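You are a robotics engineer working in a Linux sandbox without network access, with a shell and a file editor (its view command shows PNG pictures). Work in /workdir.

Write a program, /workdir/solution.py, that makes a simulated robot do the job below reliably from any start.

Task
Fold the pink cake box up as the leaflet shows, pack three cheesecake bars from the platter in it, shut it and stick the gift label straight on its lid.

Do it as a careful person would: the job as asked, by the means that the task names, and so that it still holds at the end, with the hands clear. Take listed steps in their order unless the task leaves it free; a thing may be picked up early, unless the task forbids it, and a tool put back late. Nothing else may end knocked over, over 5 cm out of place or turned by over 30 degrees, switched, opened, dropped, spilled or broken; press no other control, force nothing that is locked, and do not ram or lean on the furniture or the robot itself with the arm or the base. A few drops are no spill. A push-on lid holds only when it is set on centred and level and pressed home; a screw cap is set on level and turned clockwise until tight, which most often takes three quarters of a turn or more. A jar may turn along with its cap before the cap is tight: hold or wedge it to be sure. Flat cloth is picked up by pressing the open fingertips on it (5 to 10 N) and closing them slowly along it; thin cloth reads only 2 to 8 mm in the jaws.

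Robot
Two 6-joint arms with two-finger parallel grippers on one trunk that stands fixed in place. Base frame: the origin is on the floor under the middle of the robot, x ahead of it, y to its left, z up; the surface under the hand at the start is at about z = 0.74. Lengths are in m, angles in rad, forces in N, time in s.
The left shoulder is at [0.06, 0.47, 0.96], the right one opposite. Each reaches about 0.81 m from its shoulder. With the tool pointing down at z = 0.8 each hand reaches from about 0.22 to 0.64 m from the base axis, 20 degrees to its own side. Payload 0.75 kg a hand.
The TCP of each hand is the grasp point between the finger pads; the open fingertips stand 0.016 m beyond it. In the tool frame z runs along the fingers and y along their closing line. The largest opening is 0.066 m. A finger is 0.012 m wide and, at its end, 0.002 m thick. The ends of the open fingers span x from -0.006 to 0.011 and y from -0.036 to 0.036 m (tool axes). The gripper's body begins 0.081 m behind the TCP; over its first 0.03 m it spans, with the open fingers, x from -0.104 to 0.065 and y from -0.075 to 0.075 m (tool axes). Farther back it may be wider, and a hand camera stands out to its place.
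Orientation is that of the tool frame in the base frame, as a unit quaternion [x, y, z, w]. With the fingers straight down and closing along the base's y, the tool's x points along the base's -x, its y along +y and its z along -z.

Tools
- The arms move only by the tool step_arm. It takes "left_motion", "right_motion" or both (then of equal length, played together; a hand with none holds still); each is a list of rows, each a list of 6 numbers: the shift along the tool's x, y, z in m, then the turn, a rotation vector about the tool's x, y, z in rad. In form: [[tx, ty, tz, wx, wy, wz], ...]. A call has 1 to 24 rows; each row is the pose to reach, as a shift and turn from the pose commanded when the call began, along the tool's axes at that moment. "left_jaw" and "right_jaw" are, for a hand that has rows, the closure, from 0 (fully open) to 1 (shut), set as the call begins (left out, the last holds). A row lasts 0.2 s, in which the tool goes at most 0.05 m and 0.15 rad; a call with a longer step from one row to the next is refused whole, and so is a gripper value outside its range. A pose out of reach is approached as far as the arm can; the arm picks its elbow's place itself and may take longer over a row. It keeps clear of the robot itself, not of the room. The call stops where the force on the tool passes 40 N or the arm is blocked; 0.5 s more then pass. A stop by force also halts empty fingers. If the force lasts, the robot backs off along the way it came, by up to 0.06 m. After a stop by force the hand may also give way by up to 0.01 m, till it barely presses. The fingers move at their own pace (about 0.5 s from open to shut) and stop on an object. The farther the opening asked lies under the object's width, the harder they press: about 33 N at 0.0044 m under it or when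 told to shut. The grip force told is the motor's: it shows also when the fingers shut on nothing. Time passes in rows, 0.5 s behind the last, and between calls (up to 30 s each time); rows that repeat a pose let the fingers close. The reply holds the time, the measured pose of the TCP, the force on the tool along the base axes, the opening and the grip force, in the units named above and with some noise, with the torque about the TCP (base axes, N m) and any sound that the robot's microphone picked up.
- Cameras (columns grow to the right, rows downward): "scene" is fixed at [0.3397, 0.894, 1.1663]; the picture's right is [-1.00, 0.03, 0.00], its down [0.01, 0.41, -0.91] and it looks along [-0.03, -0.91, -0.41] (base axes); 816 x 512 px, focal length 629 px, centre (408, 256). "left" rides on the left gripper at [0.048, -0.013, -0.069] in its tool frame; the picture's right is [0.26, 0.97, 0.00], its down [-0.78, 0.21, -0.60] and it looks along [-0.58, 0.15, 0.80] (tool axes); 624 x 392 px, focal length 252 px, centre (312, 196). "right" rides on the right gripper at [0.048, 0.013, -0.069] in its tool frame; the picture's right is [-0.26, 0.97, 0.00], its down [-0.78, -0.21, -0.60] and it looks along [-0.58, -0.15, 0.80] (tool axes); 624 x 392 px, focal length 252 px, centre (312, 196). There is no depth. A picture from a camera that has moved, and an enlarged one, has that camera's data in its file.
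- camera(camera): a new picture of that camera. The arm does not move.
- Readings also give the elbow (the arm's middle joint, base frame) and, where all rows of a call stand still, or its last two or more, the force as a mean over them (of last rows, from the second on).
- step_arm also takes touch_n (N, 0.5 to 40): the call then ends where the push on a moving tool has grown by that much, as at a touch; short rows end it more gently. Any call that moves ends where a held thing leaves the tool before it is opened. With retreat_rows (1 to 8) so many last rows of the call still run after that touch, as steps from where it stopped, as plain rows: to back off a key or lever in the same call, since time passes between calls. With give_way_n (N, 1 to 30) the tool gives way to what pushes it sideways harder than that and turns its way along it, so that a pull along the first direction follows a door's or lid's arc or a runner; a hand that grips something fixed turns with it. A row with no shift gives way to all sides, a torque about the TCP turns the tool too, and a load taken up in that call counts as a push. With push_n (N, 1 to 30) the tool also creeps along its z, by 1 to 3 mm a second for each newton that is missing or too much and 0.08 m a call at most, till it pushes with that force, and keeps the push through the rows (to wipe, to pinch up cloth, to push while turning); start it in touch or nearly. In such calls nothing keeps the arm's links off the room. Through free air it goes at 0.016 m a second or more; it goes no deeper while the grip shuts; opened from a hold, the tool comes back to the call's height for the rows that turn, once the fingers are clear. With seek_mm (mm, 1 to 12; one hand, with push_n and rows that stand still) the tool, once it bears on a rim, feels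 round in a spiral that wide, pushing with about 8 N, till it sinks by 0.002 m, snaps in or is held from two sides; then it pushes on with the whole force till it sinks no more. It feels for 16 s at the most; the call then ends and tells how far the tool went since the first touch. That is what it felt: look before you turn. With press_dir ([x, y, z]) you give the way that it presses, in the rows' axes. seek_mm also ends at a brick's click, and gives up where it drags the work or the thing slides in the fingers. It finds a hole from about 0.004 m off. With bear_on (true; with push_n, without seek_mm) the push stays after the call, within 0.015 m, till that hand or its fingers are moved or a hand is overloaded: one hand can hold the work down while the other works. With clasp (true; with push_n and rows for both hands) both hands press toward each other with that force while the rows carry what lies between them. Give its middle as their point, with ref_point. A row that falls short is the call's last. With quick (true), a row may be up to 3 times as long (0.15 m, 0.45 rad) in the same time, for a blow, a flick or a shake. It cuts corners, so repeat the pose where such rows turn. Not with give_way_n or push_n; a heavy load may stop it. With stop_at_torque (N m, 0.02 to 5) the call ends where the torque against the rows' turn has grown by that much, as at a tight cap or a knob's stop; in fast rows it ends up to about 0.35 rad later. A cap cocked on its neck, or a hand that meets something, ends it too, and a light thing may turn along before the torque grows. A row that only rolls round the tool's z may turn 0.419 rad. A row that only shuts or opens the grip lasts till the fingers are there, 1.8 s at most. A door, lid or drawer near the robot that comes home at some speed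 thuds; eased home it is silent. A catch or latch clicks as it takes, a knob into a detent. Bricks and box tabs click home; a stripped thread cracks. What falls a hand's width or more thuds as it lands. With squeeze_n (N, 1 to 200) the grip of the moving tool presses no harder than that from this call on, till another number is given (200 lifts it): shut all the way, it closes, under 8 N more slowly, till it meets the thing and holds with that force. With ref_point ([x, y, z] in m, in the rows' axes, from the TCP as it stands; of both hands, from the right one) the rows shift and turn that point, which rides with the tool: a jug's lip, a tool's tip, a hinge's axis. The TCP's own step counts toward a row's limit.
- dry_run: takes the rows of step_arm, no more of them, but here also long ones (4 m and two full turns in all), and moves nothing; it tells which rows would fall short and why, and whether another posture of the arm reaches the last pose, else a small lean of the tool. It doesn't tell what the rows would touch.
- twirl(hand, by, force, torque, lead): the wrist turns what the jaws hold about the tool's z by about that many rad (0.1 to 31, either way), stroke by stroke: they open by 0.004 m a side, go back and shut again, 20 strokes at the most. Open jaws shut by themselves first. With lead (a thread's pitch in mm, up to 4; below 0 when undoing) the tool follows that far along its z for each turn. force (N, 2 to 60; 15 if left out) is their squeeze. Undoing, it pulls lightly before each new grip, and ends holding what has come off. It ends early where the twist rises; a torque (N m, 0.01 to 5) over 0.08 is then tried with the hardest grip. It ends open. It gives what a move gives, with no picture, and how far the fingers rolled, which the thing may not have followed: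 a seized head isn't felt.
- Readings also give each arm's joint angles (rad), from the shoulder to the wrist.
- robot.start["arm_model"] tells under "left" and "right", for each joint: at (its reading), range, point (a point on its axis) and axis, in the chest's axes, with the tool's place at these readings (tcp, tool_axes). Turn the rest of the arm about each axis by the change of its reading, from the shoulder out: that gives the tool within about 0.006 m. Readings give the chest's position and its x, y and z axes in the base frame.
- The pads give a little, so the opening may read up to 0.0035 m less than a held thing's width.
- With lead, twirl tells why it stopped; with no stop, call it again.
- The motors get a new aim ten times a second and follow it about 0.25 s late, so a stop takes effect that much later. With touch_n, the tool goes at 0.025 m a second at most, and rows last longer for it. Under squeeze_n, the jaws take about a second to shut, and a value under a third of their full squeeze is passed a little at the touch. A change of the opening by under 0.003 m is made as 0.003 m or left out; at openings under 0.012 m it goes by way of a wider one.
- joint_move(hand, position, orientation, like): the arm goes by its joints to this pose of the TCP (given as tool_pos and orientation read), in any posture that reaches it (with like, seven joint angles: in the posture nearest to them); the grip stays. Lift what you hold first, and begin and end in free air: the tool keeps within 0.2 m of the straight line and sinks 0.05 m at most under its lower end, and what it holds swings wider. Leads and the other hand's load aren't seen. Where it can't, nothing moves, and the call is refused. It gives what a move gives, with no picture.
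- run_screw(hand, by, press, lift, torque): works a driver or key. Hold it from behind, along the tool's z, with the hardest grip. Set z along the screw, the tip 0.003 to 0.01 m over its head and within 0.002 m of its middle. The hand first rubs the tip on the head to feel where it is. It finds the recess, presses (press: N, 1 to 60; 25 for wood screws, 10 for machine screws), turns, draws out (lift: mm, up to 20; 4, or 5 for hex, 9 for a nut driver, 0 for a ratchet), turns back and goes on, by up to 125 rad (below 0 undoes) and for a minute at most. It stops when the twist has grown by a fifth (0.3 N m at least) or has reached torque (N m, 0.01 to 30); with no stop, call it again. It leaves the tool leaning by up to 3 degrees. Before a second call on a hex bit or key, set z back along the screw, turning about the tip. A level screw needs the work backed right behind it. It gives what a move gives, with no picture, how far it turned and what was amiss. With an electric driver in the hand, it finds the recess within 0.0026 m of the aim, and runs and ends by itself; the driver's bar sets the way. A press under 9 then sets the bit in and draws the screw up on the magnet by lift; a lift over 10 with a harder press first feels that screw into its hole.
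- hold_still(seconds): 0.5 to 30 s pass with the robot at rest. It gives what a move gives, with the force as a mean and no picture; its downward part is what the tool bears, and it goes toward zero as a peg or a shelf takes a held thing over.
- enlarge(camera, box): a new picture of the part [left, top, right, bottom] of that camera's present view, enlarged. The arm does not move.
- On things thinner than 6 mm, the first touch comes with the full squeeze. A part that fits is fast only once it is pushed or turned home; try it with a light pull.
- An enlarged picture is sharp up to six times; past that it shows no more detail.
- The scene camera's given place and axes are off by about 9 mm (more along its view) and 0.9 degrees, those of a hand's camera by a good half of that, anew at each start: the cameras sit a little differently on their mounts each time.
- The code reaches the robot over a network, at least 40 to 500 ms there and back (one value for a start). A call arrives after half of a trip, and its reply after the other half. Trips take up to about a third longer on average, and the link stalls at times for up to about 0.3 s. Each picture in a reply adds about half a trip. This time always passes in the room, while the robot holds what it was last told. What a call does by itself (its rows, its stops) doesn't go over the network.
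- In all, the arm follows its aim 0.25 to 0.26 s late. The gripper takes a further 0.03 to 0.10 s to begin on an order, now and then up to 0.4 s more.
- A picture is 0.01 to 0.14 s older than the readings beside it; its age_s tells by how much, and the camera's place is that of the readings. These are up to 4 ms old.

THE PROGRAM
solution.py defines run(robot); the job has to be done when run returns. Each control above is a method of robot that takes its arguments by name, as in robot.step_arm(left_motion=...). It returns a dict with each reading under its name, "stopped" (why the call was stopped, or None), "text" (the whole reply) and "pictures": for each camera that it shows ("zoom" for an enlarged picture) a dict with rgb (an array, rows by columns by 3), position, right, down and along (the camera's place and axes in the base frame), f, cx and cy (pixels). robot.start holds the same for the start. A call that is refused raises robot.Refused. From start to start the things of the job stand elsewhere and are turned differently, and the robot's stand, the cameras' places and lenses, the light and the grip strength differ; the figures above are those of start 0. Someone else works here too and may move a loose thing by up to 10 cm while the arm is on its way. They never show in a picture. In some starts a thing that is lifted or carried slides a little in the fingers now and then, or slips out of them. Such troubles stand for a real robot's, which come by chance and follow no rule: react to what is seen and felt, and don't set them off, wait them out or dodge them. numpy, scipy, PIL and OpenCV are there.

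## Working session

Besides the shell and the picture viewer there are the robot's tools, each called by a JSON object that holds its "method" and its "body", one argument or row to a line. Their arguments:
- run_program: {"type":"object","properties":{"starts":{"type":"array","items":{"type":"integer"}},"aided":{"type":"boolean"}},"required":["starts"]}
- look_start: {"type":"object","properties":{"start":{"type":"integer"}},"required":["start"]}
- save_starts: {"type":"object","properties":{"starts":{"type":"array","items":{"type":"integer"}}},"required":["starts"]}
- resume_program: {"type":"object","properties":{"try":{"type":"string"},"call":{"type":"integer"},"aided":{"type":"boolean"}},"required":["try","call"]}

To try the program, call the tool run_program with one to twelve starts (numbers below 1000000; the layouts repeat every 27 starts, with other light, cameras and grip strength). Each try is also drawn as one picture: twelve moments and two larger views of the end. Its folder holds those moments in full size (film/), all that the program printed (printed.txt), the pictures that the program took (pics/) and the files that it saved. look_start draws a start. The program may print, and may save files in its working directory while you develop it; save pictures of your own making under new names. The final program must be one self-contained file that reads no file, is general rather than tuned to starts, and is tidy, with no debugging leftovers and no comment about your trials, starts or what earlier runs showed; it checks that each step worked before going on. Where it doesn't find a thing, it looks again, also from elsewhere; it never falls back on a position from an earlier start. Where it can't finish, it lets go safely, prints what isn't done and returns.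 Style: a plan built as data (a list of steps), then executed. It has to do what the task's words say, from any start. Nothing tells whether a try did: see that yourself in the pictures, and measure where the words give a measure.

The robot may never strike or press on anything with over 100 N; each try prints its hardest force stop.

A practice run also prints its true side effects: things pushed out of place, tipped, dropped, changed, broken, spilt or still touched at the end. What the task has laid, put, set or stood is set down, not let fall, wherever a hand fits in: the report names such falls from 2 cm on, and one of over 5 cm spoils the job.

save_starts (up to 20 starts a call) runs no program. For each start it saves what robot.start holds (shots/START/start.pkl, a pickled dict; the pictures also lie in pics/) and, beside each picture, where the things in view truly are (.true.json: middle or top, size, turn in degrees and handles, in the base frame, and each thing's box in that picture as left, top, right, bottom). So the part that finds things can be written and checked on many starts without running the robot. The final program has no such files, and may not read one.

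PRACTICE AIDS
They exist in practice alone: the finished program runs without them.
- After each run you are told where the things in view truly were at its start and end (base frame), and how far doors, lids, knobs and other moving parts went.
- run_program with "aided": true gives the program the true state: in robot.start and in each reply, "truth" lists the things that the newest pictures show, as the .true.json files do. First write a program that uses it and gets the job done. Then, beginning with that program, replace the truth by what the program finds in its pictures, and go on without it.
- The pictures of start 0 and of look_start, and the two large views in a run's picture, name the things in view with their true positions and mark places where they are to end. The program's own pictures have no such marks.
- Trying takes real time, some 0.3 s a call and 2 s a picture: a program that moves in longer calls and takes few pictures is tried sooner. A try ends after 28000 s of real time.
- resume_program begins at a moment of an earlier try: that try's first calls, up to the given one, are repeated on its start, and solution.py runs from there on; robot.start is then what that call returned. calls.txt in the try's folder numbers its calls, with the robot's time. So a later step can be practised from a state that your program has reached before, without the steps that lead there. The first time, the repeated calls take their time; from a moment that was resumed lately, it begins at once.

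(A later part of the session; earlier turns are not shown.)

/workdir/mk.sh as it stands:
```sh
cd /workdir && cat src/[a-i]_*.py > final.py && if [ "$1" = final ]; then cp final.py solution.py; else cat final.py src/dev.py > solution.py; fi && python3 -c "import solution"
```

```bash
cd /workdir && cat src/c_model.py src/d_sight.py
```

```text
TABLE = 0.74  # height of the table top
CARD = 2.8    # thickness of the card; the box is measured in mm, x to its right and y toward its lid


def both_sides(points):
    return points + [(-x, y) for x, y in points[::-1]]


def blank():
    """Each panel's parent, a point on its crease, the way that it lies from there, and its outline."""
    panels = {
        'base': (None, (0, 0), (0, 1), both_sides([(93.2, -56.5), (93.2, 56.5)])),
        'front': ('base', (0, -56.5), (0, -1), both_sides([(4, -109), (9, -113), (11, -119.5), (90, -119.5), (90, -56.5)])),
        'back': ('base', (0, 56.5), (0, 1), both_sides([(90, 56.5), (90, 119.5)])),
        'lid': ('back', (0, 119.5), (0, 1), both_sides([(81.8, 119.5), (81.8, 229.1)])),
        'tuck': ('lid', (0, 229.1), (0, 1), both_sides([(77.5, 229.1), (77.5, 266), (75.5, 275), (69, 283), (59, 285.5)])),
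    }
    ear = [(90, 59.5), (138, 59.5), (141.5, 63), (141.5, 103), (116, 116), (90, 118)]
    wing = [(81.8, 123), (92, 124), (104, 130.5), (113, 138), (121, 147), (135.5, 169), (135.5, 204), (81.8, 223.5)]
    for side, s in (('left', -1), ('right', 1)):
        for name, parent, crease, outline in (
                ('front ear', 'front', 90, [(x, -y) for x, y in ear]),
                ('back ear', 'back', 90, ear),
                ('wing', 'lid', 81.8, wing),
                ('outer', 'base', 93.2, [(93.2, -57.5), (156.3, -57.5), (156.3, 57.5), (93.2, 57.5)]),
                ('top', f'{side} outer', 156.3, [(156.3, -54), (163.2, -54), (163.2, 54), (156.3, 54)]),
                ('inner', f'{side} top', 163.2, [(163.2, -54), (224, -51), (224, 51), (163.2, 54)])):
            panels[f'{side} {name}'] = (parent, (s * crease, 0), (s, 0), [(s * x, y) for x, y in outline])
    return panels


def outline_points(outline, spacing):
    """Points round an outline with their directions; the corners get none."""
    points, ways = [], []
    for a, b in zip(np.array(outline, float), np.roll(outline, -1, axis=0)):
        count = max(1, round(norm(b - a) / spacing))
        points += [a + (b - a) * i / count for i in range(count)]
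        ways += [(b - a) / max(norm(b - a), 1e-9) * (i > 0) for i in range(count)]
    return np.c_[points, np.full(len(points), CARD / 2)] * MM, np.c_[ways, np.zeros(len(ways))]


PANELS = blank()
CREASES = list(PANELS)[1:]
OUTLINES = {name: outline_points(panel[3], 6) for name, panel in PANELS.items()}
OWNER = np.repeat(np.arange(len(PANELS)), [len(points) for points, _ in OUTLINES.values()])


def carries(crease, name):
    return name is not None and (name == crease or carries(crease, PANELS[name][0]))


def chart():
    """The number of the panel at each millimetre of the blank, or -1; the middle of the base is at (300, 300)."""
    numbers = np.full((600, 600), -1, np.int32)
    for number, panel in enumerate(PANELS.values()):
        cv2.fillPoly(numbers, [np.round(panel[3]).astype(np.int32) + 300], number)
    return numbers


def cut_edges():
    """Which of the outlines' points lie on a cut edge and not on a crease."""
    points, ways = (np.vstack(part) for part in zip(*OUTLINES.values()))
    x, y, _ = np.round([points / MM + 300 + s * np.cross(ways, UP) for s in (-2, 2)]).astype(int).T
    parents = np.array([-1] + [list(PANELS).index(PANELS[name][0]) for name in CREASES] + [-2])
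    a, b = np.sort(CHART[y, x]).T
    return (a < 0) | (a != b) & (parents[b] != a)


CHART = chart()
CUT = cut_edges()
CARRIES = np.array([[carries(crease, name) for crease in CREASES] for name in PANELS])


class Box:
    """Where the box stands and how far each crease is folded, in degrees."""

    def __init__(self, x, y, yaw, angles={}):
        self.place = np.array([x, y, yaw], float)
        self.angles = {name: angles.get(name, 0.0) for name in CREASES}
        self.frame = pose([x, y, TABLE], turn(UP * np.radians(yaw)))

    def changed(self, step):
        """The box with a step added to its place and angles."""
        turns = np.r_[step[3:], np.zeros(len(CREASES))]
        return Box(*self.place + step[:3], {name: self.angles[name] + t for name, t in zip(CREASES, turns)})

    def folded(self, angles):
        return Box(*self.place, {**self.angles, **angles})

    def frames(self):
        """What takes each panel from the flat blank to its place."""
        frames = {None: self.frame}
        for name, (parent, point, way, _) in PANELS.items():
            frames[name] = frames[parent] @ about(np.array([*point, CARD / 2]) * MM, (way[1], -way[0], 0),
                                                  self.angles.get(name, 0))
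        return frames

    def edges(self):
        """Points on the edges of all panels, with the directions of the edges and the panels' normals."""
        frames = self.frames()
        parts = [(apply(frames[name], points), ways @ frames[name][:3, :3].T, np.tile(frames[name][:3, 2], (len(ways), 1)))
                 for name, (points, ways) in OUTLINES.items()]
        return [np.vstack(part) for part in zip(*parts)]

    def hidden(self, points, eye):
        """Which of the points lie behind a panel, as seen from an eye."""
        frames, behind = self.frames(), np.zeros(len(points), bool)
        for number, name in enumerate(PANELS):
            a, b = (apply(inv(frames[name]), p) / MM - (0, 0, CARD / 2) for p in (eye, points))
            through = (a[2] * b[:, 2] < 0) & (np.abs(b[:, 2]) > CARD)
            x, y, _ = np.clip(a + (b[through] - a) * a[2] / (a[2] - b[through, 2:]) + 300, 0, 599).astype(int).T
            behind[through] |= CHART[y, x] == number
        return behind

    def twists(self):
        """How the box moves with a metre in x and y, a degree of yaw and a degree of each crease."""
        frames = self.frames()
        lines = [twist(self.frame[:3, 3], UP)]
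        for name in CREASES:
            _, point, way, _ = PANELS[name]
            T = frames[name]
            lines.append(twist(apply(T, np.array([*point, CARD / 2]) * MM), T[:3, :3] @ (way[1], -way[0], 0)))
        return np.vstack([np.eye(6)[3:5], lines])


def twist(point, axis):
    """A turn of one degree about a line, as rotation vector and velocity at the origin."""
    return np.radians(np.r_[axis, np.cross(point, axis)])


def disc(size):
    return cv2.getStructuringElement(cv2.MORPH_ELLIPSE, (size, size))


def opened(mask, size):
    return cv2.morphologyEx(mask.astype(np.uint8), cv2.MORPH_OPEN, disc(size))


def sample(image, pixels):
    """Interpolated values of an image at pixels in an array of rows and columns; nought outside it."""
    return cv2.remap(image.astype(np.float32, copy=False), pixels.astype(np.float32), None, cv2.INTER_LINEAR)


class Camera:
    """A camera with the error of its mount (m, degrees) and the colour that the table has in it."""

    def __init__(self, name, arm=None):
        self.name, self.arm = name, arm
        self.mount, self.white = np.zeros(6), None

    def spread(self):
        """How far the mount and the joint readings may be off."""
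        return np.r_[np.array([5, 5, 8]) * MM, [0.7] * 3, [1.8] * 6 * bool(self.arm)]

    def errors(self):
        return np.r_[self.mount, np.degrees(self.arm.offset) if self.arm else []]

    def correct(self, step):
        self.mount = self.mount + step[:6]
        if self.arm:
            self.arm.offset = self.arm.offset + np.radians(step[6:])


class View:
    """One picture, with its pixels sorted by colour."""

    def __init__(self, camera, picture, q=None):
        self.camera, self.q = camera, q
        self.told = pose(picture['position'], Rotation.from_matrix(
            np.array([picture['right'], picture['down'], picture['along']]).T).as_matrix())
        self.f, self.centre = picture['f'], np.array([picture['cx'], picture['cy']]) - 0.5
        self.update()
        rgb = cv2.GaussianBlur(picture['rgb'].astype(np.float32), (0, 0), 0.7) + 2
        self.shape = rgb.shape[:2]
        if camera.white is None:
            grey = rgb[(np.abs(np.log(rgb / rgb[..., 1:2])).max(2) < 0.14) & (rgb[..., 1] > 90)]
            camera.white = np.median(grey[grey[:, 1] >= np.median(grey[:, 1])], axis=0)
        self.rgb = rgb / camera.white
        r, g, b = self.rgb.transpose(2, 0, 1)
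        redness, blueness = np.log(r / g), np.log(b / g)
        self.blush, self.light, self.whiteness = r - g, r, np.minimum(g, b)
        self.dark = cv2.dilate(opened((r < 0.4) & (redness < 0.36), 5), disc(5))
        self.pink = opened((redness > 0.17) & (redness < 0.85) & (blueness > -0.02) & (r > 0.2), 3) & (1 - self.dark)
        self.red = opened(redness > 0.85, 2)
        self.clear = (1 - self.dark) & (1 - self.pink)
        around = cv2.morphologyEx(np.clip(redness, 0, 0.6), cv2.MORPH_CLOSE, disc(9))
        amid_pink = cv2.morphologyEx(self.pink, cv2.MORPH_CLOSE, disc(7)) & (1 - self.dark)
        self.cuts = cv2.GaussianBlur(amid_pink * np.clip((around - redness) / (around + 0.05) - 0.1, 0, 0.4), (0, 0), 1)
        self.evidence = cv2.resize(self.pink.astype(np.float32) - self.clear, None, fx=0.25, fy=0.25, interpolation=cv2.INTER_AREA)

    def update(self):
        """Work out the camera's true pose."""
        camera = self.camera
        self.pose = self.told @ pose(camera.mount[:3], turn(np.radians(camera.mount[3:])))
        if camera.arm:
            chain = camera.arm.chain
            self.pose = chain.fk(self.q + camera.arm.offset) @ inv(chain.fk(self.q)) @ self.pose
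        self.eye = self.pose[:3, 3]

    def twists(self):
        """How the camera moves with each of its errors."""
        lines = [np.r_[0, 0, 0, axis] for axis in self.pose[:3, :3].T] + [twist(self.eye, axis) for axis in self.pose[:3, :3].T]
        if self.camera.arm:
            T, J = self.camera.arm.chain.forward(self.q + self.camera.arm.offset)
            lines += [np.radians(np.r_[j[3:], j[:3] + np.cross(T[:3, 3], j[3:])]) for j in J.T]
        return np.array(lines)

    def project(self, points):
        local = (points - self.eye) @ self.pose[:3, :3]
        return self.centre + self.f * local[..., :2] / np.maximum(local[..., 2:], 0.01)

    def ground(self, pixels, height):
        """Where pixels lie if they are at this height."""
        rays = np.c_[(np.asarray(pixels) - self.centre) / self.f, np.ones(len(pixels))] @ self.pose[:3, :3].T
        return self.eye + rays * (height - self.eye[2]) / np.minimum(rays[:, 2:], -1e-3)

    def facing(self, edges):
        """The edge points, taken to the side of the card that the camera sees."""
        points, _, normals = edges
        return points + normals * CARD / 2 * MM * np.sign(((self.eye - points) * normals).sum(1, keepdims=True))

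    def silhouette(self, points, scale=1):
        mask = np.zeros((self.shape[0] // scale, self.shape[1] // scale), np.uint8)
        pixels = np.clip((self.project(points) + 0.5) / scale - 0.5, -2000, 2000)
        for panel in np.split(np.round(pixels * 8).astype(np.int32), np.flatnonzero(np.diff(OWNER)) + 1):
            cv2.fillPoly(mask, [panel], 1, shift=3)
        return mask

    def overlap(self, points):
        """The pink that a box's silhouette covers, less the background that it covers."""
        return float((self.silhouette(points, 4) * self.evidence).sum())

    def support(self, box):
        """How well a box covers the pink, and how well its edges lie on the pale cuts that show amid the pink."""
        points, drawn = box.edges()[0], np.zeros(self.shape, np.uint8)
        seen = points[CUT][~box.hidden(points[CUT], self.eye)]
        columns, rows = np.clip(np.round(self.project(seen)), 0, np.array(self.shape[::-1]) - 1).astype(int).T
        drawn[rows, columns] = 1
        return self.overlap(points) + 2 * float(np.vdot(self.cuts, cv2.dilate(drawn, disc(5))))

    def borders(self, edges, reach):
        """Seek the pink's border across the silhouette. Gives the edge points that have one, their pixels on
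        it and its outward normals, and how many points were sought."""
        points = self.facing(edges)
        mask, pixels = self.silhouette(points), self.project(points)
        normals = (self.project(points + edges[1] * MM) - pixels)[:, ::-1] * (1, -1)
        normals /= norm(normals, axis=1, keepdims=True) + 1e-9
        across = lambda image, t: sample(image, pixels[:, None] + normals[:, None] * np.array(t)[:, None])
        covered = across(mask, [-3, -2, 2, 3])
        normals *= np.sign(covered @ (1, 1, -1, -1))[:, None]
        in_sight = across(1 - self.dark, [-4, 0, 4]).min(1) > 0.9
        sought = in_sight & (np.abs(covered @ (1, 1, -1, -1)) > 1.5)
        t = np.arange(-reach, reach + 0.1, 0.5)
        fall = across(self.blush, t - 1) - across(self.blush, t + 1)
        fits = (across(self.pink, t - 3) > 0.5) & (across(self.clear, t + 3) > 0.5) & (fall > 0.04)
        worth = fall * fits * np.exp(-(t / reach) ** 2)
        best = worth.argmax(1)[:, None]
        weight = np.maximum(fall - 0.6 * np.take_along_axis(fall, best, 1), 0) * (np.abs(t - t[best]) <= 2)
        shift = (weight @ t) / (weight.sum(1) + 1e-9)
        found = np.flatnonzero(sought & (worth.max(1) > 0))
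        return found, (pixels + normals * shift[:, None])[found], normals[found], int(sought.sum())

    def misfit(self, edges, found, pixels, normals):
        """How far the borders lie outside the edges (pixels), and how that shrinks with a twist of the edges."""
        points = self.facing(edges)[found]
        local = (points - self.eye) @ self.pose[:3, :3]
        slope = np.c_[normals, -(normals * local[:, :2]).sum(1) / local[:, 2]] * self.f / local[:, 2:] @ self.pose[:3, :3].T
        return ((pixels - self.project(points)) * normals).sum(1), np.c_[np.cross(points, slope), slope]


def climb(box, views, steps):
    """Shift and turn a box for as long as it covers more pink; gives the score too."""
    local = apply(inv(box.frame), box.edges()[0])
    score = lambda trial: sum(view.overlap(apply(trial.frame, local)) for view in views)
    best = score(box)
    for step in steps:
        moves = np.vstack([np.eye(3), -np.eye(3)]) * (step * MM, step * MM, step / 2.5)
        for _ in range(12):
            before = best
            for move in moves:
                trial = box.changed(move)
                value = score(trial)
                if value > best:
                    box, best = trial, value
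            if best == before:
                break
    return best, box


def fit(box, views, spread, reaches, cameras=(), first=None, trust=0.5):
    """Fit a box to the pink's borders, within the spread of its place and angles. The given cameras are
    corrected along with it; `first` has a box for each view to seek the first borders from.
    Gives the box, the spread that is left and the share of its silhouette that lies on a border."""
    size = len(spread)
    starts = dict(zip(cameras, np.cumsum([size] + [len(camera.spread()) for camera in cameras])))
    spread, moved = np.concatenate([spread] + [camera.spread() for camera in cameras]), np.zeros(size)
    for reach in reaches:
        borders = [view.borders(guess.edges(), reach) for view, guess in zip(views, first or [box] * len(views))]
        for scale in (30, 10, 4, 2) if first else (reach / 2, reach / 4):
            H = np.diag(spread ** -2.0)
            pull = -H @ np.concatenate([moved] + [camera.errors() for camera in cameras])
            edges, twists, hits = box.edges(), box.twists(), 0
            for view, (found, pixels, normals, _) in zip(views, borders):
                miss, slopes = view.misfit(edges, found, pixels, normals)
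                J = np.zeros((len(found), len(spread)))
                J[:, :size] = (slopes @ twists.T * np.c_[np.ones((len(found), 3)), CARRIES[OWNER[found]]])[:, :size]
                if view.camera in starts:
                    J[:, starts[view.camera]:][:, :len(view.camera.spread())] = -slopes @ view.twists().T
                weight = trust / (1 + (miss / scale) ** 2)
                H, pull, hits = H + J.T * weight @ J, pull + J.T @ (weight * miss), hits + (np.abs(miss) < 2).sum()
            step = np.linalg.solve(H, pull)
            box, moved = box.changed(step[:size]), moved + step[:size]
            for camera, start in starts.items():
                camera.correct(step[start:start + len(camera.spread())])
            for view in views if cameras else ():
                view.update()
        first = None
    return box, np.sqrt(np.diag(inv(H)))[:size], hits / max(1, sum(border[3] for border in borders))


def measure(guess, views, watched, shifts):
    """The box near a guess, with the watched creases at whatever angles the views support best.
    Gives that support, the box, and the share of its silhouette that lies on a border."""
    support = lambda box: sum(view.support(box) for view in views)
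    spread = lambda free: [0.03, 0.03, 10] + [free if name in watched else 3 for name in CREASES]
    box = max((climb(guess.changed(shift), views, (20, 8, 4)) for shift in shifts), key=lambda result: result[0])[1]
    box = fit(box, views, spread(12), (12, 8, 5), trust=0.08)[0]
    for name in watched:
        trials = [box] + [box.folded({name: angle}) for angle in range(-20, 97, 4)]
        box = max(trials, key=lambda trial: support(trial) - 0.15 * abs(trial.angles[name] - guess.angles[name]))
    box, _, share = fit(box, views, spread(5), (5, 3), trust=0.08)
    return support(box), box, share


def find_blank(views):
    """The flat blank, wherever it lies and however it is turned."""
    xy = np.mgrid[0.1:0.62:0.01, -0.35:0.45:0.01].transpose(1, 2, 0)
    spots = np.dstack([xy, np.full(xy.shape[:2], TABLE)])
    votes = sum(sample(view.pink, view.project(spots)) - sample(view.clear, view.project(spots)) for view in views)
    if (votes > 0).sum() < 100:
        raise Trouble('the blank is not in sight')
    x, y = np.median(xy[votes > 0], axis=0)
    seeds = [Box(x + 0.05 * sind(yaw), y - 0.05 * cosd(yaw), yaw) for yaw in range(-180, 180, 30)]
    return max((climb(seed, views, (24, 10)) for seed in seeds), key=lambda result: result[0])[1]


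def calibrate(views):
    """Find the blank and, from its outline in all views, the errors of the cameras and of the joint readings."""
    box = find_blank(views[::3])
    first = [fit(climb(box, [view], (10, 4))[1], [view], [0.02, 0.02, 5], (10, 6))[0] for view in views]
    cameras = list(dict.fromkeys(view.camera for view in views))
    return fit(box, views, [0.1, 0.1, 20], (8, 8, 5, 3, 3), cameras, first)
```

```bash
cd /workdir && cat src/e_things.py src/f_room.py; cat chk.py
```

```text
BAR = np.array([86, 40, 25])  # mm
LABEL = np.array([70, 90])
BAR_TOP, FEEDER_TOP = 0.771, 0.815


def flat(x, y, z, yaw):
    return pose([x, y, z], turn(UP * np.radians(yaw)))


def yaw_of(T):
    return np.degrees(np.arctan2(T[1, 0], T[0, 0]))


def plane(x, y, z):
    """A grid of level points, from two slices."""
    x, y = np.mgrid[x, y]
    return np.dstack([x, y, np.full(x.shape, z)])


def bar_print(x, y):
    """A red top with three dots of cream."""
    return (np.abs(x) < BAR[0] / 2) & (np.abs(y) < BAR[1] / 2) & (np.hypot(np.abs(np.abs(x) - 13.5) - 13.5, y) > 7.5)


def label_print(x, y):
    """A red border, and a red headline toward y."""
    border = np.abs(np.maximum(np.abs(x) - 31, np.abs(y) - 41)) < 1.5
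    return 0.6 * border + ((np.abs(x) < 25) & (np.abs(y - 25) < 3.5))


# How red a thing is from point to point, half its size (mm), the blush that counts as red, the match that will do.
Pattern = namedtuple('Pattern', 'red half full least')
BAR_PATTERN = Pattern(bar_print, (48, 24), 0.25, 0.75)
LABEL_PATTERN = Pattern(label_print, (34, 44), 0.1, 0.72)


def square(half, step):
    return plane(*[slice(-step * round(h / step), step * (round(h / step) + 0.5), step) for h in half], 0)


def peaks(view, pattern, centre, reach, yaws, step):
    """The best matches of a pattern, with their frames, in the plane of a frame and within a reach (mm) of it."""
    x, y, _ = square(pattern.half, step).transpose(2, 0, 1)
    template = cv2.GaussianBlur(pattern.red(x, y).astype(np.float32), (0, 0), 1.5 / step)
    template = unit(template - template.mean())
    spots, image, found = square(np.add(pattern.half, reach), step), np.clip(view.blush / pattern.full, -0.2, 1), []
    mean = lambda values: cv2.blur(values, template.shape[::-1])
    for yaw in yaws:
        frame = centre @ flat(0, 0, 0, yaw)
        seen = sample(image, view.project(apply(frame, spots * MM)))
        score = cv2.filter2D(seen, -1, template) / np.sqrt((mean(seen ** 2) - mean(seen) ** 2 + 0.005) * template.size)
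        score *= np.abs(spots).max(2) <= reach
        best = (score == maximum_filter(score, round(30 / step))) & (score > 0.8 * pattern.least)
        found += [(value, frame @ pose(spot * MM)) for value, spot in zip(score[best], spots[best])]
    return sorted(found, key=lambda peak: -peak[0])


def find(view, pattern, centre, reach, yaws):
    """The frames of the things with this pattern, the best match first."""
    things, tried = [], []
    for _, guess in peaks(view, pattern, centre, reach, yaws, 2.5):
        if not near(guess, tried) and len(tried) < 6:
            tried.append(guess)
            things += [frame for score, frame in peaks(view, pattern, guess, 4, np.arange(-4, 4.1, 0.5), 0.5)[:1]
                       if score > pattern.least]
    return things


def near(frame, others, distance=0.03):
    return any(norm(frame[:2, 3] - other[:2, 3]) < distance for other in others)


def find_bars(view):
    return find(view, BAR_PATTERN, flat(0.45, 0.35, BAR_TOP, 0), 380, range(0, 180, 6))


def find_label(view):
    return find(view, LABEL_PATTERN, flat(0.45, -0.35, FEEDER_TOP, -90), 300, range(-70, 71, 5))


def find_leaflet(views):
    """A frame on the shadow where the leaflet's stand meets the table, with x pointing away, or None."""
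    spots = plane(slice(0.5, 0.86, 0.002), slice(-0.3, 0.3, 0.004), TABLE)
    shade = count = 0
    for view in views:
        pixels = view.project(spots)
        light = cv2.blur(sample(view.light, pixels), (3, 2))
        clear = cv2.erode((sample(view.clear, pixels) > 0.9).astype(np.uint8), np.ones((15, 3)))
        dip = np.minimum(np.roll(light, 6, 0), np.roll(light, -5, 0)) - light
        shade, count = shade + clear * np.clip(dip, -0.05, 0.1), count + clear
    shade = shade / (count + 0.5)
    rows, columns = np.indices(shade.shape)
    lines = [(sample(shade, np.dstack([columns, rows + slope * spots[..., 1] / 0.002])).mean(1), slope)
             for slope in np.arange(-0.25, 0.25, 0.01)]
    depth, slope = max(lines, key=lambda line: line[0].max())
    return flat(spots[depth.argmax(), 0, 0] - 0.003, 0, TABLE, -np.degrees(np.arctan(slope))) if depth.max() > 0.01 else None


class Room:
    """What stands round the box, as upright blocks: a frame, half the length and width, and two heights."""

    def __init__(self):
        self.blocks = {'robot': [(np.eye(4), (0.165, 1), 0.02, 0.125), (np.eye(4), (0.085, 1), -1, 1)]}

    def note_leaflet(self, foot):
        self.blocks['leaflet'] = [(foot @ pose([0.2, 0, 0]), (0.2, 0.3), -1, 0.1)]

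    def note_label(self, label):
        self.blocks['feeder'] = [(label @ pose([0, 0.038, 0]), (0.06, 0.06), -1, 0.085), (label, LABEL / 2 * MM, 0.06, 0.085)]

    def note_bars(self, bars):
        self.blocks['platter'] = [(bar, (0.058, 0.045), -1, 0.045) for bar in bars]

    def clearance(self, points):
        """The least level distance from the blocks of each set of points."""
        gaps, height = [], points[..., 2] - TABLE
        for frame, half, low, high in sum(self.blocks.values(), []):
            x, y = np.moveaxis(np.abs((points[..., :2] - frame[:2, 3]) @ frame[:2, :2]) - half, -1, 0)
            gap = np.hypot(np.maximum(x, 0), np.maximum(y, 0)) + np.minimum(np.maximum(x, y), 0)
            gaps.append(np.where((height > low) & (height < high), gap, 1).min(-1))
        return np.min(gaps, axis=0)

    def station(self, box, need):
        """Where the box is best put for a step, or None if it stands well enough."""
        places = np.stack(np.meshgrid(*map(np.linspace, need.low, need.high, (13, 15, 9))), -1).reshape(-1, 3)
        places = np.vstack([places, [*box.place[:2], -90 + wrap(box.place[2] + 90)]])
        gaps = np.minimum(self.clearance(placed(np.vstack([bulk(box), np.array(need.hands) * MM]), places)), 0.02)
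        best = (gaps + 3 * np.minimum(gaps - 0.005, 0) - 0.12 * norm((places - need.best) * LEVER, axis=1))[:-1].argmax()
        within = (np.abs(places[-1] - np.clip(places[-1], need.low, need.high)) < (0.007, 0.007, 2)).all()
        return None if within and gaps[-1] > min(gaps[best] - 0.006, 0.008) else places[best]

    def route(self, box, goal):
        """Frames that lead the box to a place, turning it the way round that keeps it the clearest."""
        side = np.arange(-12, 13) * 0.01
        offsets = np.stack(np.meshgrid(side, side, [0], indexing='ij'), -1)[:, :, 0]
        gaps = self.clearance(plane(slice(-0.2, 1, 0.005), slice(-0.8, 0.8, 0.005), TABLE)[:, :, None])
        points, sweep, routes = bulk(box), wrap(goal[2] - box.place[2]), []
        for sweep in [sweep] + [sweep - 360 * np.sign(sweep)] * int(abs(sweep) > 100):
            end = np.r_[goal[:2], box.place[2] + sweep]
            line = np.linspace(box.place, end, 3 + int(norm((end - box.place) * LEVER) / 0.012))
            totals = [1e9 * norm(offsets, axis=2)]
            for place in line[1:]:
                cells = (placed(points, place + offsets.reshape(-1, 3))[..., 1::-1] + (0.8, 0.2)) / 0.005
                crowding = np.maximum(0.02 - sample(gaps, cells).min(1), 0).reshape(totals[0].shape)
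                totals.append(minimum_filter(totals[-1], 3) + 1 + (crowding / 0.003) ** 2 + (norm(offsets, axis=2) / 0.05) ** 2)
            way = [offsets[12, 12]]
            for total in totals[-2::-1]:
                near = np.abs(offsets - way[0]).max(2) < 0.015
                way.insert(0, offsets[near][total[near].argmin()])
            way[1:-1] = gaussian_filter1d(np.array(way), 1, axis=0)[1:-1]
            routes.append((totals[-1][12, 12], line + way))
        return [Box(*place).frame for place in min(routes, key=lambda route: route[0])[1]]

    def grips(self, box, route):
        """Two spots on the flat card by which the left and the right hand can drag it farthest along a route,
        and the number of the route's frames that they are good for."""
        spots = flat_spots(box)
        tips = np.array([apply(frame, spots) for frame in route])
        x, y = tips[..., 0], tips[..., 1]
        free = (self.clearance(tips[:, :, None] + UPRIGHT_HAND) > 0.012) & (x > 0.27)
        left, right = (free & (np.hypot(x - 0.06, y + s * 0.47) < 0.58) for s in (-1, 1))
        apart = y[:, :, None] - y[:, None]
        count = np.logical_and.accumulate(left[:, :, None] & right[:, None] & (apart > 0.18)).sum(0)
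        worth = count + np.minimum(apart[0], 0.3) - 0.5 * norm(spots[:, None] + spots[None], axis=2)
        pair = np.unravel_index(worth.argmax(), worth.shape)
        return spots[list(pair)] / MM, count[pair]


LEVER = np.array([1, 1, 0.003])  # metres that the box's rim goes with each of x, y and yaw
UPRIGHT_HAND = np.array([(x, y * s, z) for x, y, z in ((-25, 30, 40), (25, 30, 40), (-26, 75, 78), (22, 75, 78), (-77, 25, 78),
                                                       (104, 21, 101)) for s in (-1, 1)]) * MM


def placed(points, places):
    """Points of the box, for the box at each of these places."""
    x, y, yaw = np.moveaxis(places, -1, 0)[..., None]
    u, v, w = points.T
    return np.stack(np.broadcast_arrays(x + u * cosd(yaw) - v * sind(yaw), y + u * sind(yaw) + v * cosd(yaw), TABLE + w), -1)


def bulk(box):
    """Points on the edges of the box as it is folded, in its own frame."""
    return apply(inv(box.frame), box.edges()[0][::4])


def flat_spots(box):
    """Spots well within the panels that lie on the table, and away from those that are raised."""
    frames, edges = box.frames(), apply(inv(box.frame), box.edges()[0])
    mask = np.zeros((600, 600), np.uint8)
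    for name, panel in PANELS.items():
        if frames[name][2, 2] > cosd(10):
            cv2.fillPoly(mask, [np.round(panel[3]).astype(np.int32) + 300], 1)
    inner = cv2.erode(cv2.dilate(mask, disc(5)), disc(45))
    spots = np.array([(x, y, 0) for x in range(-195, 196, 15) for y in range(-90, 271, 15) if inner[y + 300, x + 300]]) * MM
    raised = edges[edges[:, 2] > 0.012]
    return spots[(norm(spots[:, None, :2] - raised[:, :2], axis=2) > 0.025 + 0.8 * raised[:, 2]).all(1)]
"""rehearsal of the plan with a perfect robot: reach, singularities, collisions"""
import pickle,numpy as np,sys,final as S
from final import *
st=pickle.load(open('shots/5/start.pkl','rb'))
SRC=open('final.py').read().split('\n')
import os; ALL=os.environ.get('ALL')
class Api:
    start=st; Refused=KeyError
def line():
    f=sys._getframe(2)
    while f.f_code.co_name in ('go','swing','settle','move','insist','aim','anchor','pinch','<lambda>'): f=f.f_back
    return f.f_code.co_name+': '+SRC[f.f_lineno-1].strip()[:60]
def inswing():
    f=sys._getframe(1)
    while f:
        if f.f_code.co_name=='swing': return True
        f=f.f_back
    return False
BOXES={'rail':((-22,-75,-85),(26,75,-62)),'cam':((45,-28,-90),(78,28,-62)),'mount':((-104,-21,-120),(-30,21,-85)),'body':((-35,-35,-200),(35,35,-85)),'fing':((-25,-30,-62),(25,30,-25))}
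def corners(lo,hi,n=2): return np.stack(np.meshgrid(*[np.linspace(a,b,n) for a,b in zip(lo,hi)]),-1).reshape(-1,3)*MM
HP=np.vstack([corners(*b) for b in BOXES.values()]); HP3=np.vstack([corners(*b,4) for b in BOXES.values()])
def fingers(w): return np.array([(x,s*(w/2+y),z) for x,y,z in((0,2,16),(-15,15,-14),(15,15,-14),(-25,28,-44),(25,28,-44)) for s in(-1,1)])*MM
def surface(box):
    out=[];fr=box.frames()
    for n,p in PANELS.items():
        o=np.array(p[3],np.float32); g=[(x,y,1.4) for x in np.arange(o[:,0].min(),o[:,0].max()+1,9) for y in np.arange(o[:,1].min(),o[:,1].max()+1,9) if cv2.pointPolygonTest(o,(x,y),False)>=0]
        out.append(apply(fr[n],np.array(g)*MM))
    return np.vstack(out+[box.edges()[0]])
def inside(T,pts,pad,w=None):
    l=apply(inv(T),pts)/MM; r=[n for n,(lo,hi) in BOXES.items() if ((l>np.array(lo)-pad)&(l<np.array(hi)+pad)).all(1).any()]
    if w is not None and ((np.abs(l[:,0])<10+pad)&(np.abs(np.abs(l[:,1])-w/2-4)<4+pad)&(l[:,2]>-30)&(l[:,2]<16+pad)).any(): r.append('tips')
    return r
class FakeView:
    def __init__(s,job): pass
    def overlap(s,p): return -abs(p[:,2].max()-TABLE-0.342*sind(TILT))
TILT=27
def rehearse(place,steps,bar=(0.45,0.33,25),label=(0.53,-0.33,-100),full=True,verbose=False):
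    job=Job(Api()); bot=job.bot; issues={}; swept={}; cur=[None]; surf=[None,None]; clock=[0,0]
    def flag(*k): issues.setdefault(cur[0],{}).setdefault(k[:3],k[3:])
    def check(a,T,q):
        P=apply(T,np.vstack([HP,fingers(a.width/MM)])); h=P[:,2]-TABLE
        if h[:len(HP)-8].min()<0.012: flag('LOW',a.name,line(),h.min().round(3))
        low=P[(h<0.10)&(h>0.02),0]
        if len(low) and low.min()<0.165: flag('SLAB',a.name,line(),low.min().round(3))
        w=apply(T,[0,0,-0.2])
        if w[0]<0.14 and abs(w[1])<0.15: flag('TRUNK',a.name,line(),w.round(3))
        swept.setdefault(cur[0],[]).append(apply(inv(job.box.frame),P[h<0.11])/MM)
        if full:
            o=bot.left if a is bot.right else bot.right
            r=inside(o.goal,apply(T,HP3),0)
            if r: flag('HANDS',a.name,line(),r)
            if inswing() or ALL:
                for k in (0,1):
                    r=inside(T,surf[k],float(os.environ.get('PAD',2)),None if ALL else a.width/MM); r=[n for n in r if not(os.environ.get('PAD') and n=='fing')]
                    if r: flag('BOX%d'%k,a.name,line(),r)
    def move(paths,jaws={},step=0.03,learn=False,**o):
        n=len(list(subdivide({a:[a.goal,*p] for a,p in paths.items()},step,0.13).values())[0]); clock[0]+=0.2*n+0.8; clock[1]+=1
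        paths=subdivide({a:[a.goal,*p] for a,p in paths.items()},0.03,0.13)
        for a,p in paths.items():
            if a in jaws: a.width=max(jaws[a],2)*MM if o.get('squeeze_n') not in(12,4.5) else {12:0.057,4.5:0.039}[o['squeeze_n']]
            q=a.q_goal
            for T in p:
                q0=q; q,e=a.chain.ik(T,q)
                if e>0.002: flag('UNREACH',a.name,line(),apply(T,TIP).round(3),round(e,3),q.round(2)); q=a.chain.posture(p[-1],q[4]<0)[0]; break
                if abs(q[4])<0.2 and not inswing() or np.abs(q-q0).max()>0.6: flag('SINGULAR',a.name,line(),q.round(2))
                if q[2]>2.85: flag('STRETCH',a.name,line(),q.round(2))
                check(a,T,q)
            a.q=a.q_goal=q; a.raw=a.goal=a.command=p[-1]; a.force=-a.push
    def sync(a,q=None):
        a.anchored=True
        if q is not None: a.q=a.q_goal=q; a.raw=a.goal=a.command=a.chain.fk(q); check(a,a.goal,q); clock[0]+=1.5; clock[1]+=1
    def wait(s): clock[0]+=s
    type(bot).heard=property(lambda s:'click',lambda s,v:None)
    bot.move=move; bot.anchor=sync; bot.aim=lambda a,T,q:sync(a,q); job.has_moved=lambda a:False; job.check_jaws=lambda *a:None; job.look=lambda **k:None; bot.wait=wait
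    job.glance=lambda a:None; job.pinch=lambda a,*k:bot.go(a,*[a.goal]*5,jaw=0); job.view=lambda n:FakeView(job); job.bars_packed=lambda:0
    B=flat(bar[0],bar[1],TABLE,bar[2]); S.find_bars=lambda v:[B]*1; job.find_again=lambda a,p,f,n:f; S.peaks=lambda *a:[]; S.find_label=lambda v:[flat(label[0],label[1],0.815,label[2])]
    job.box=Box(*place); surf[:]=[np.zeros((1,3))]*2
    for s in SIDE:
        a=job.hands(s)[0]; sync(a,a.chain.posture(hand_pose(AHEAD,s,*PARK))[0])
    issues.clear()
    for i,step in enumerate(PLAN):
        after=job.box.folded(step.folds)
        if i in steps:
            cur[0]=i; t0=list(clock)
            if place[0] is not None and full: surf[:]=surface(job.box),surface(after)
            try: step.skill(job,*step.args); job.park()
            except Trouble as e:
                flag('TROUBLE','',str(e))
                for s in SIDE:
                    a=job.hands(s)[0]; a.push=np.zeros(3); sync(a,a.chain.posture(hand_pose(AHEAD,s,*PARK))[0])
            if verbose:
                print(i,step.title,'%.0f s %d calls'%(clock[0]-t0[0],clock[1]-t0[1]))
                for k,v in issues.get(i,{}).items(): print('    ',*k,*v)
        job.box=after; job.folds.update(step.folds)
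    return issues,swept
if __name__=='__main__':
    if sys.argv[1]=='all':
        for i,step in enumerate(PLAN):
            if i and (len(sys.argv)<3 or str(i) in sys.argv[2:]): rehearse((min(step.need.best[0],0.36) if i<3 else step.need.best[0],0,-90),[i],verbose=True)
    elif sys.argv[1]=='corners':
        import itertools
        for i in map(int,sys.argv[2:]):
            n=PLAN[i].need; bad=[]
            for c in itertools.product(*zip(np.subtract(n.low,(.007,.007,2.5)),np.add(n.high,(.007,.007,2.5)))):
                r=rehearse(c,[i],full=False)[0].get(i)
                if r: bad.append(f'{np.round(c,3).tolist()} '+' '.join(sorted({k[0]+':'+k[1][:1] for k in r})))
            print(i,PLAN[i].title,*bad,sep='\n      ',flush=True)
    elif sys.argv[1]=='label':
        rehearse((0.41,0,-90),[24],label=tuple(map(float,sys.argv[2:5])),verbose=True)
    elif sys.argv[1]=='at':
        rehearse(tuple(map(float,sys.argv[2:5])),list(map(int,sys.argv[5:])),verbose=True)
    else:
        for i in map(int,sys.argv[2:]):
            print(i,PLAN[i].title,'  rows X, groups yaw -105 -97 -90 -83 -75, columns Y -.06..+.09')
            for X in (0.30,0.32,0.34,0.36,0.38,0.40):
                row=[]
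                for yaw in(-105,-97,-90,-83,-75):
                    g=''
                    for Y in (-0.06,-0.01,0.04,0.09):
                        r=rehearse((X,Y,yaw),[i],full=False)[0].get(i)
                        g+='.' if not r else sorted({'UNREACH':'U','TROUBLE':'U','SLAB':'b','SINGULAR':'s','STRETCH':'x','LOW':'l','TRUNK':'t'}[k[0]] for k in r)[0]
                    row.append(g)
                print('%.2f'%X,*row,flush=True)
```

```bash
cd /workdir && sh mk.sh; rm -f log.txt; ALL=1 PAD=8 python3 chk.py all 13 14 18 19 20 23 2>&1 | cut -c1-150 | head -60
```

```text
13 crease the right wall 63 s 22 calls
     BOX0 left hover: self.bot.swing(arm, raised(spot, max(high - height, 45)), ja ['rail']
     BOX1 left hover: self.bot.swing(arm, raised(spot, max(high - height, 45)), ja ['rail']
     BOX0 left hover: self.bot.settle(arm, raised(spot, 12)) ['rail']
     BOX1 left hover: self.bot.settle(arm, raised(spot, 12)) ['rail']
     BOX0 left hold: bot.go(arm, raised(spot, 2)) ['rail']
     BOX1 left hold: bot.go(arm, raised(spot, 2)) ['rail']
     BOX0 left hold: bot.go(arm, arm.goal, arm.goal, push=-force * UP) ['rail']
     BOX1 left hold: bot.go(arm, arm.goal, arm.goal, push=-force * UP) ['rail']
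     BOX1 right crease_side: bot.settle(arm, finger(230, 8, 40)) ['rail']
     BOX1 right crease_side: bot.go(arm, *[finger(x, z, 40) for x, z in ((219, 9), (211,  ['rail']
     BOX0 right crease_side: bot.go(arm, *[finger(x, z, 40) for x, z in ((219, 9), (211,  ['cam']
     BOX0 right crease_side: bot.go(arm, *[finger(166, 42, 0)] * 5, jaw=0, squeeze_n=200) ['cam']
     BOX1 right crease_side: bot.go(arm, *[finger(166, 42, 0)] * 5, jaw=0, squeeze_n=200) ['cam']
     BOX0 right crease_side: bot.go(arm, *[wall(angle, 0, 70, 40) for angle in range(10,  ['cam']
     BOX1 right crease_side: bot.go(arm, *[wall(angle, 0, 70, 40) for angle in range(10,  ['cam']
     BOX0 right crease_side: bot.settle(arm, wall(48, 15)) ['cam']
     BOX1 right crease_side: bot.settle(arm, wall(48, 15)) ['cam']
     BOX0 right crease_side: bot.insist(arm, wall(56, 15), wall(68, 15), jaw=20, along=se ['cam']
     BOX1 right crease_side: bot.insist(arm, wall(56, 15), wall(68, 15), jaw=20, along=se ['cam']
     BOX0 right crease_side: self.pinch(arm) ['cam']
     BOX1 right crease_side: self.pinch(arm) ['cam']
     BOX0 right crease_side: bot.go(arm, wall(60, 0), wall(55, -10), wall(45, -20), wall( ['cam']
     BOX1 right crease_side: bot.go(arm, wall(60, 0), wall(55, -10), wall(45, -20), wall( ['cam']
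     BOX0 right crease_side: bot.go(arm, wall(36, -22), wall(44, -15)) ['cam']
     BOX1 right crease_side: bot.go(arm, wall(36, -22), wall(44, -15)) ['rail', 'cam']
     BOX0 right crease_side: bot.go(arm, arm.goal, arm.goal, jaw=30) ['cam']
     BOX1 right crease_side: bot.go(arm, arm.goal, arm.goal, jaw=30) ['cam']
     BOX0 right crease_side: bot.go(arm, wall(44, -15, beyond=80)) ['cam']
     BOX1 right crease_side: bot.go(arm, wall(44, -15, beyond=80)) ['cam']
     BOX0 left let_go: self.bot.go(arm, arm.goal, push=0) ['rail']
     BOX1 left let_go: self.bot.go(arm, arm.goal, push=0) ['rail']
     BOX0 left let_go: self.bot.go(arm, raised(arm.goal, rise)) ['rail']
     BOX1 left let_go: self.bot.go(arm, raised(arm.goal, rise)) ['rail']
Traceback (most recent call last):
  File "/workdir/chk.py", line 99, in <module>
    if i and (len(sys.argv)<3 or str(i) in sys.argv[2:]): rehearse((min(step.need.best[0],0.36) if i<3 else step.need.best[0],0,-90),[i],verbose=True)
                                                          ~~~~~~~~^^^^^^^^^^^^^^^^^^^^^^^^^^^^^^^^^^^^^^^^^^^^^^^^^^^^^^^^^^^^^^^^^^^^^^^^^^^^^^^^^^^^
  File "/workdir/chk.py", line 86, in rehearse
    try: step.skill(job,*step.args); job.park()
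         ~~~~~~~~~~^^^^^^^^^^^^^^^^
  File "/workdir/final.py", line 1365, in latch_side
    bot.go(arm, finger(90.3, z, 1, 0), jaw=0, squeeze_n=XN, push=0, step=0.002)
                                                        ^^
NameError: name 'XN' is not defined
```

```bash
cd /workdir && grep -v '^  ' runs/089_start28/log.txt | cut -c1-200 | tail -40; grep -v '^  ' runs/089_start29/log.txt | cut -c1-260 | tail -22
```

```text
== call 34 t=44 next 1:raise the front wall |  | 0.310 0.004 -55 tilt 0
STATION [  0.318  -0.003 -56.915] -> [   0.333    0.051 -119.5  ]
GRIPS [[-120.0, 90.0], [150.0, 15.0]] 19 of 19
LIFT left 2.6
LIFT right 1.1
LOOK 65 5245/0.96 cpu 0.9 err [ 9.  -6.7 -1.2]  ||  | 0.321 0.057 -114 tilt 0
LOOK 86 5080/0.97 5080/0.97 cpu 2.4 err [ 8.9 -6.9 -2. ]  || F=27 | 0.321 0.056 -113 tilt 0
== call 87 t=136 next 2:raise the front wall more | F=27 | 0.321 0.056 -113 tilt 0
LOOK 106 4854/0.97 4854/0.97 cpu 2.2 err [ 8.3 -7.5 -1.7]  || F=43 | 0.329 0.052 -114 tilt 0
== call 107 t=169 next 3:raise the left end | F=43 | 0.329 0.052 -114 tilt 0
STATION [   0.337    0.044 -115.656] -> [  0.326   0.001 -90.   ]
GRIPS [[-195.0, -30.0], [195.0, 30.0]] 10 of 10
LIFT left 2.4
LIFT right 1.2
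LOOK 134 4865/0.99 cpu 0.8 err [ 7.8 -7.2 -1.6]  || F=42 | 0.318 0.012 -91 tilt 0
LOOK 155 4736/0.99 4737/0.99 cpu 1.7 err [ 7.8 -7.3 -2. ]  || F=42 LI=22 | 0.323 0.008 -90 tilt 0
== call 156 t=254 next 4:raise the right end | F=42 LI=22 | 0.323 0.008 -90 tilt 0
LOOK 177 4813/0.99 4811/0.99 cpu 1.7 err [ 7.4 -6.7 -1.2] RI-5 || F=42 LI=22 RI=23 | 0.324 0.008 -91 tilt 0
== call 178 t=296 next 5:fold the back wall | F=42 LI=22 RI=23 | 0.324 0.008 -91 tilt 0
LOOK 231 4720/0.95 4752/0.98 cpu 2.4 err [ 7.7 -6.9 -1.3]  || F=42 B=80 LBE=-7 LI=22 RI=22 | 0.317 0.008 -90 tilt 0
LOOK 271 4433/0.89 4474/0.98 cpu 2.9 err [ 7.6 -5.2 -2. ]  || F=42 B=83 LI=22 RI=22 | 0.301 0.003 -96 tilt 0
== call 272 t=470 next 6:fold the left back ear | F=42 B=83 LI=22 RI=22 | 0.301 0.003 -96 tilt 0
STATION [  0.309  -0.002 -97.962] -> [  0.349   0.036 -94.   ]
LIFT left 2.6
PRINT fold the left back ear: a move fell short: out of reach
LOOK 300 4559/0.97 4557/0.98 cpu 4.0 err [ 8.4 -5.  -1.9]  || F=42 B=83 LI=22 RI=22 | 0.300 0.004 -96 tilt 0
STATION [  0.308  -0.001 -97.92 ] -> [  0.349   0.036 -94.   ]
LIFT left 2.2
PRINT fold the left back ear: a move fell short: out of reach
LOOK 328 4547/0.98 4548/0.98 cpu 4.0 err [ 8.2 -5.1 -1.8]  || F=42 B=83 LI=22 RI=22 | 0.300 0.005 -96 tilt 0
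STATION [  0.308  -0.    -97.81 ] -> [  0.349   0.036 -94.   ]
LIFT left 2.2
PRINT fold the left back ear: a move fell short: out of reach
LOOK 356 4594/0.97 4596/0.97 cpu 3.7 err [ 8.1 -5.5 -1.6]  || F=42 B=83 LI=22 RI=22 | 0.300 0.007 -96 tilt 0
STATION [  0.308   0.001 -97.643] -> [  0.349   0.036 -94.   ]
LIFT left 2.4
PRINT fold the left back ear: a move fell short: out of reach
LOOK 384 4595/0.98 4596/0.98 cpu 4.0 err [ 8.6 -5.5 -1.5]  || F=42 B=82 LI=22 RI=22 | 0.299 0.008 -96 tilt 0
PRINT FAILED 6 fold the left back ear it did not work in 4 tries
PRINT END step 6 t=723 real 958 | F=42 B=82 LI=22 RI=22 | 0.299 0.008 -96 tilt 0
LOOK 1258 1259/0.93 1172/0.87 cpu 2.1 err [ 4.4 -0.7 -0.4] lid-5 T+5 || F=89 B=91 lid=91 T=88 LFE=90 LBE=90 LW=89 LO=90 LT=86 LI=93 RFE=90 RBE=90 RW=89 RO=90 RT=92 RI=88 | 0.340 0.008 -89 tilt 0
== call 1259 t=2094 next 24:stick the label on | F=89 B=91 lid=91 T=88 LFE=90 LBE=90 LW=89 LO=90 LT=86 LI=93 RFE=90 RBE=90 RW=89 RO=90 RT=92 RI=88 | 0.340 0.008 -89 tilt 0
STATION [  0.344   0.007 -89.398] -> [  0.41   0.02 -90.  ]
LOOK 1288 1450/0.99 cpu 0.9 err [71.9 13.3 -3.3] lid-6 || F=89 B=91 lid=92 T=88 LFE=90 LBE=90 LW=89 LO=90 LT=86 LI=93 RFE=90 RBE=90 RW=89 RO=90 RT=92 RI=88 | 0.340 0.008 -89 tilt 0
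LABEL (array([ 0.431, -0.362]), -67.5) [[0.426, -0.362, 0.815], -67.0]
AGAIN (array([ 0.4305, -0.3613,  0.815 ]), -67.5) [ 0.4311 -0.3616  0.815 ] -67.5
LABELBOX [ 21.4  -2.1 106. ] 0.3
OVERLID (array([-0.002, -0.001,  0.   ]), -0.0) [[0.409, 0.0, 0.846], -92.0, 33] box [  0.4119   0.0213 -92.2784] [0.34, 0.008, 0.741] -89.0
LABELBOX [ 17.7 -10.2  64. ] 0.3
OVERLID False [[0.401, 0.004, 0.804], -92.0, 2] box [  0.4119   0.0213 -92.2784] [0.34, 0.008, 0.741] -89.0
LOOK 1397 945/1.00 cpu 0.8 err [71.9 14.4 -3.3] lid-6 || F=89 B=91 lid=91 T=88 LFE=90 LBE=90 LW=89 LO=90 LT=86 LI=93 RFE=90 RBE=90 RW=89 RO=90 RT=92 RI=88 | 0.340 0.008 -89 tilt 0
LABEL False [[0.401, 0.004, 0.804], -92.0]
PRINT stick the label on: the label is not in sight
LOOK 1421 941/1.00 cpu 0.6 err [72.  14.2 -3.2] lid-6 || F=89 B=91 lid=91 T=88 LFE=90 LBE=90 LW=89 LO=90 LT=86 LI=93 RFE=90 RBE=90 RW=89 RO=90 RT=92 RI=88 | 0.340 0.008 -89 tilt 0
LABEL False [[0.401, 0.004, 0.804], -92.0]
PRINT stick the label on: the label is not in sight
LOOK 1446 949/1.00 cpu 0.6 err [71.9 14.1 -3.3] lid-6 || F=89 B=91 lid=91 T=88 LFE=90 LBE=90 LW=89 LO=90 LT=86 LI=93 RFE=90 RBE=90 RW=89 RO=90 RT=92 RI=88 | 0.340 0.008 -89 tilt 0
LABEL False [[0.401, 0.004, 0.804], -92.0]
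PRINT stick the label on: the label is not in sight
LOOK 1470 951/1.00 cpu 0.6 err [72.  14.1 -3.3] lid-6 || F=89 B=91 lid=91 T=88 LFE=90 LBE=90 LW=89 LO=90 LT=86 LI=93 RFE=90 RBE=90 RW=89 RO=90 RT=92 RI=88 | 0.340 0.008 -89 tilt 0
PRINT FAILED 24 stick the label on it did not work in 4 tries
PRINT END step 24 t=2346 real 3338 | F=89 B=91 lid=91 T=88 LFE=90 LBE=90 LW=89 LO=90 LT=86 LI=93 RFE=90 RBE=90 RW=89 RO=90 RT=92 RI=88 | 0.340 0.008 -89 tilt 0
```

```bash
cd /workdir && ls runs/089_start29/pics | tail -40 | head -30 | tr '\n' ' '; for r in 089_start33 089_start36 089_start37 089_start38 089_start39 089_start40; do echo $r; grep -E '^(LABELBOX|OVERLID|PRINT)' runs/$r/log.txt | cut -c1-170 | tail -7; done
```

```text
814_scene.json 814_scene.png 870_scene.json 870_scene.png 871_left.json 871_left.png 872_right.json 872_right.png 875_left.json 875_left.png 876_scene.json 876_scene.png 953_scene.json 953_scene.png 954_left.json 954_left.png 955_right.json 955_right.png 958_left.json 958_left.png 960_left.json 960_left.png 965_left.json 965_left.png 974_left.json 974_left.png 975_scene.json 975_scene.png 986_scene.json 986_scene.png 089_start33
LABELBOX [ 24.3  -7.1 110. ] -0.7
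OVERLID (array([ 0.0037, -0.0043,  0.    ]), -4.0) [[0.404, -0.003, 0.85], -92.0, 33] box [  0.4116   0.0211 -91.2989] [0.33, -0.002, 0.741] -92.0
LABELBOX [ 18.3 -11.2  64. ] 3.3
OVERLID (array([-0.0038, -0.0071,  0.    ]), 2.0) [[0.4, 0.003, 0.804], -88.0, 2] box [  0.4116   0.0211 -91.2989] [0.33, -0.002, 0.741] -92.0
PRINT END step 25 t=1785 real 2583 | F=89 B=91 lid=91 T=88 LFE=90 LBE=90 LW=89 LO=90 LT=84 LI=95 RFE=90 RBE=90 RW=89 RO=90 RT=94 RI=86 | 0.330 -0.002 -92 tilt 0
089_start36
PRINT stick the label on: the label is not in sight
LABELBOX [ 21.9   4.2 106. ] -0.2
OVERLID (array([ 0.0061,  0.0028, -0.    ]), -2.0) [[0.416, -0.003, 0.846], -89.0, 33] box [  0.4113   0.0188 -88.8321] [0.346, 0.014, 0.741] -91.0
LABELBOX [14.7 -3.6 64. ] 1.8
OVERLID (array([-0.0028, -0.0051,  0.    ]), 2.0) [[0.408, 0.004, 0.804], -87.0, 2] box [  0.4113   0.0188 -88.8321] [0.346, 0.014, 0.741] -91.0
PRINT END step 25 t=1972 real 2783 | F=89 B=91 lid=91 T=88 LFE=90 LBE=90 LW=89 LO=90 LT=88 LI=92 RFE=90 RBE=90 RW=89 RO=90 RT=86 RI=93 | 0.346 0.014 -91 tilt 0
089_start37
LABELBOX [407.8 -95.2  76. ] 17.0
OVERLID False [[0.301, -0.384, 0.816], -75.0, 2] box [  0.4107   0.0202 -92.04  ] [0.354, -0.015, 0.741] -91.0
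LABELBOX [ 21.5  -2.8 107. ] -0.8
OVERLID (array([0.0012, 0.0029, 0.    ]), -4.0) [[0.407, -0.001, 0.847], -93.0, 33] box [  0.4106   0.0204 -92.2247] [0.354, -0.015, 0.741] -91.0
LABELBOX [ 17. -14.  64.] 3.2
OVERLID (array([-0.0047, -0.0092,  0.    ]), 2.0) [[0.396, 0.004, 0.804], -89.0, 2] box [  0.4106   0.0204 -92.2247] [0.354, -0.015, 0.741] -91.0
PRINT END step 25 t=2396 real 3198 | F=89 B=91 lid=91 T=88 LFE=90 LBE=90 LW=89 LO=90 LT=87 LI=93 RFE=90 RBE=90 RW=89 RO=90 RT=88 RI=92 | 0.354 -0.015 -91 tilt 0
089_start38
LABELBOX [ 19.    3.8 106. ] -0.8
OVERLID (array([0.0053, 0.0036, 0.    ]), -4.0) [[0.415, 0.001, 0.846], -91.0, 33] box [  0.4112   0.02   -90.1565] [0.336, -0.005, 0.741] -88.0
LABELBOX [ 11.  -10.2  64. ] 4.2
OVERLID (array([-0.0046, -0.0102,  0.    ]), 2.0) [[0.401, 0.009, 0.804], -86.0, 2] box [  0.4112   0.02   -90.1565] [0.336, -0.005, 0.741] -88.0
PRINT END step 25 t=1865 real 3032 | F=89 B=91 lid=91 T=88 LFE=90 LBE=90 LW=89 LO=90 LT=83 LI=96 RFE=90 RBE=90 RW=89 RO=90 RT=90 RI=89 | 0.336 -0.005 -88 tilt 0
089_start39
LABELBOX [ 16.5   3.3 108. ] 0.4
OVERLID (array([ 0.   , -0.003,  0.   ]), -0.0) [[0.412, 0.003, 0.848], -92.0, 32] box [  0.4094   0.0196 -92.3946] [0.342, -0.023, 0.741] -89.0
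LABELBOX [14.7 -0.8 64. ] 0.4
OVERLID (array([-0.001, -0.004,  0.   ]), -0.0) [[0.408, 0.005, 0.804], -92.0, 2] box [  0.4094   0.0196 -92.3946] [0.342, -0.023, 0.741] -89.0
PRINT END step 25 t=1927 real 2650 | F=89 B=91 lid=91 T=88 LFE=90 LBE=90 LW=89 LO=90 LT=84 LI=96 RFE=90 RBE=90 RW=89 RO=90 RT=94 RI=86 | 0.342 -0.023 -89 tilt 0
089_start40
LABELBOX [ 28.4   5.3 105. ] 0.1
OVERLID (array([0.002, 0.004, 0.   ]), 0.0) [[0.417, -0.009, 0.845], -90.0, 33] box [  0.4118   0.0194 -90.141 ] [0.348, -0.008, 0.741] -95.0
LABELBOX [25.4 -5.7 64. ] 0.1
OVERLID (array([-0.001, -0.004,  0.   ]), 0.0) [[0.406, -0.006, 0.804], -90.0, 2] box [  0.4118   0.0194 -90.141 ] [0.348, -0.008, 0.741] -95.0
PRINT END step 25 t=2166 real 2908 | F=89 B=91 lid=91 T=88 LFE=90 LBE=90 LW=89 LO=90 LT=87 LI=93 RFE=90 RBE=90 RW=89 RO=90 RT=85 RI=94 | 0.348 -0.008 -95 tilt 0
```

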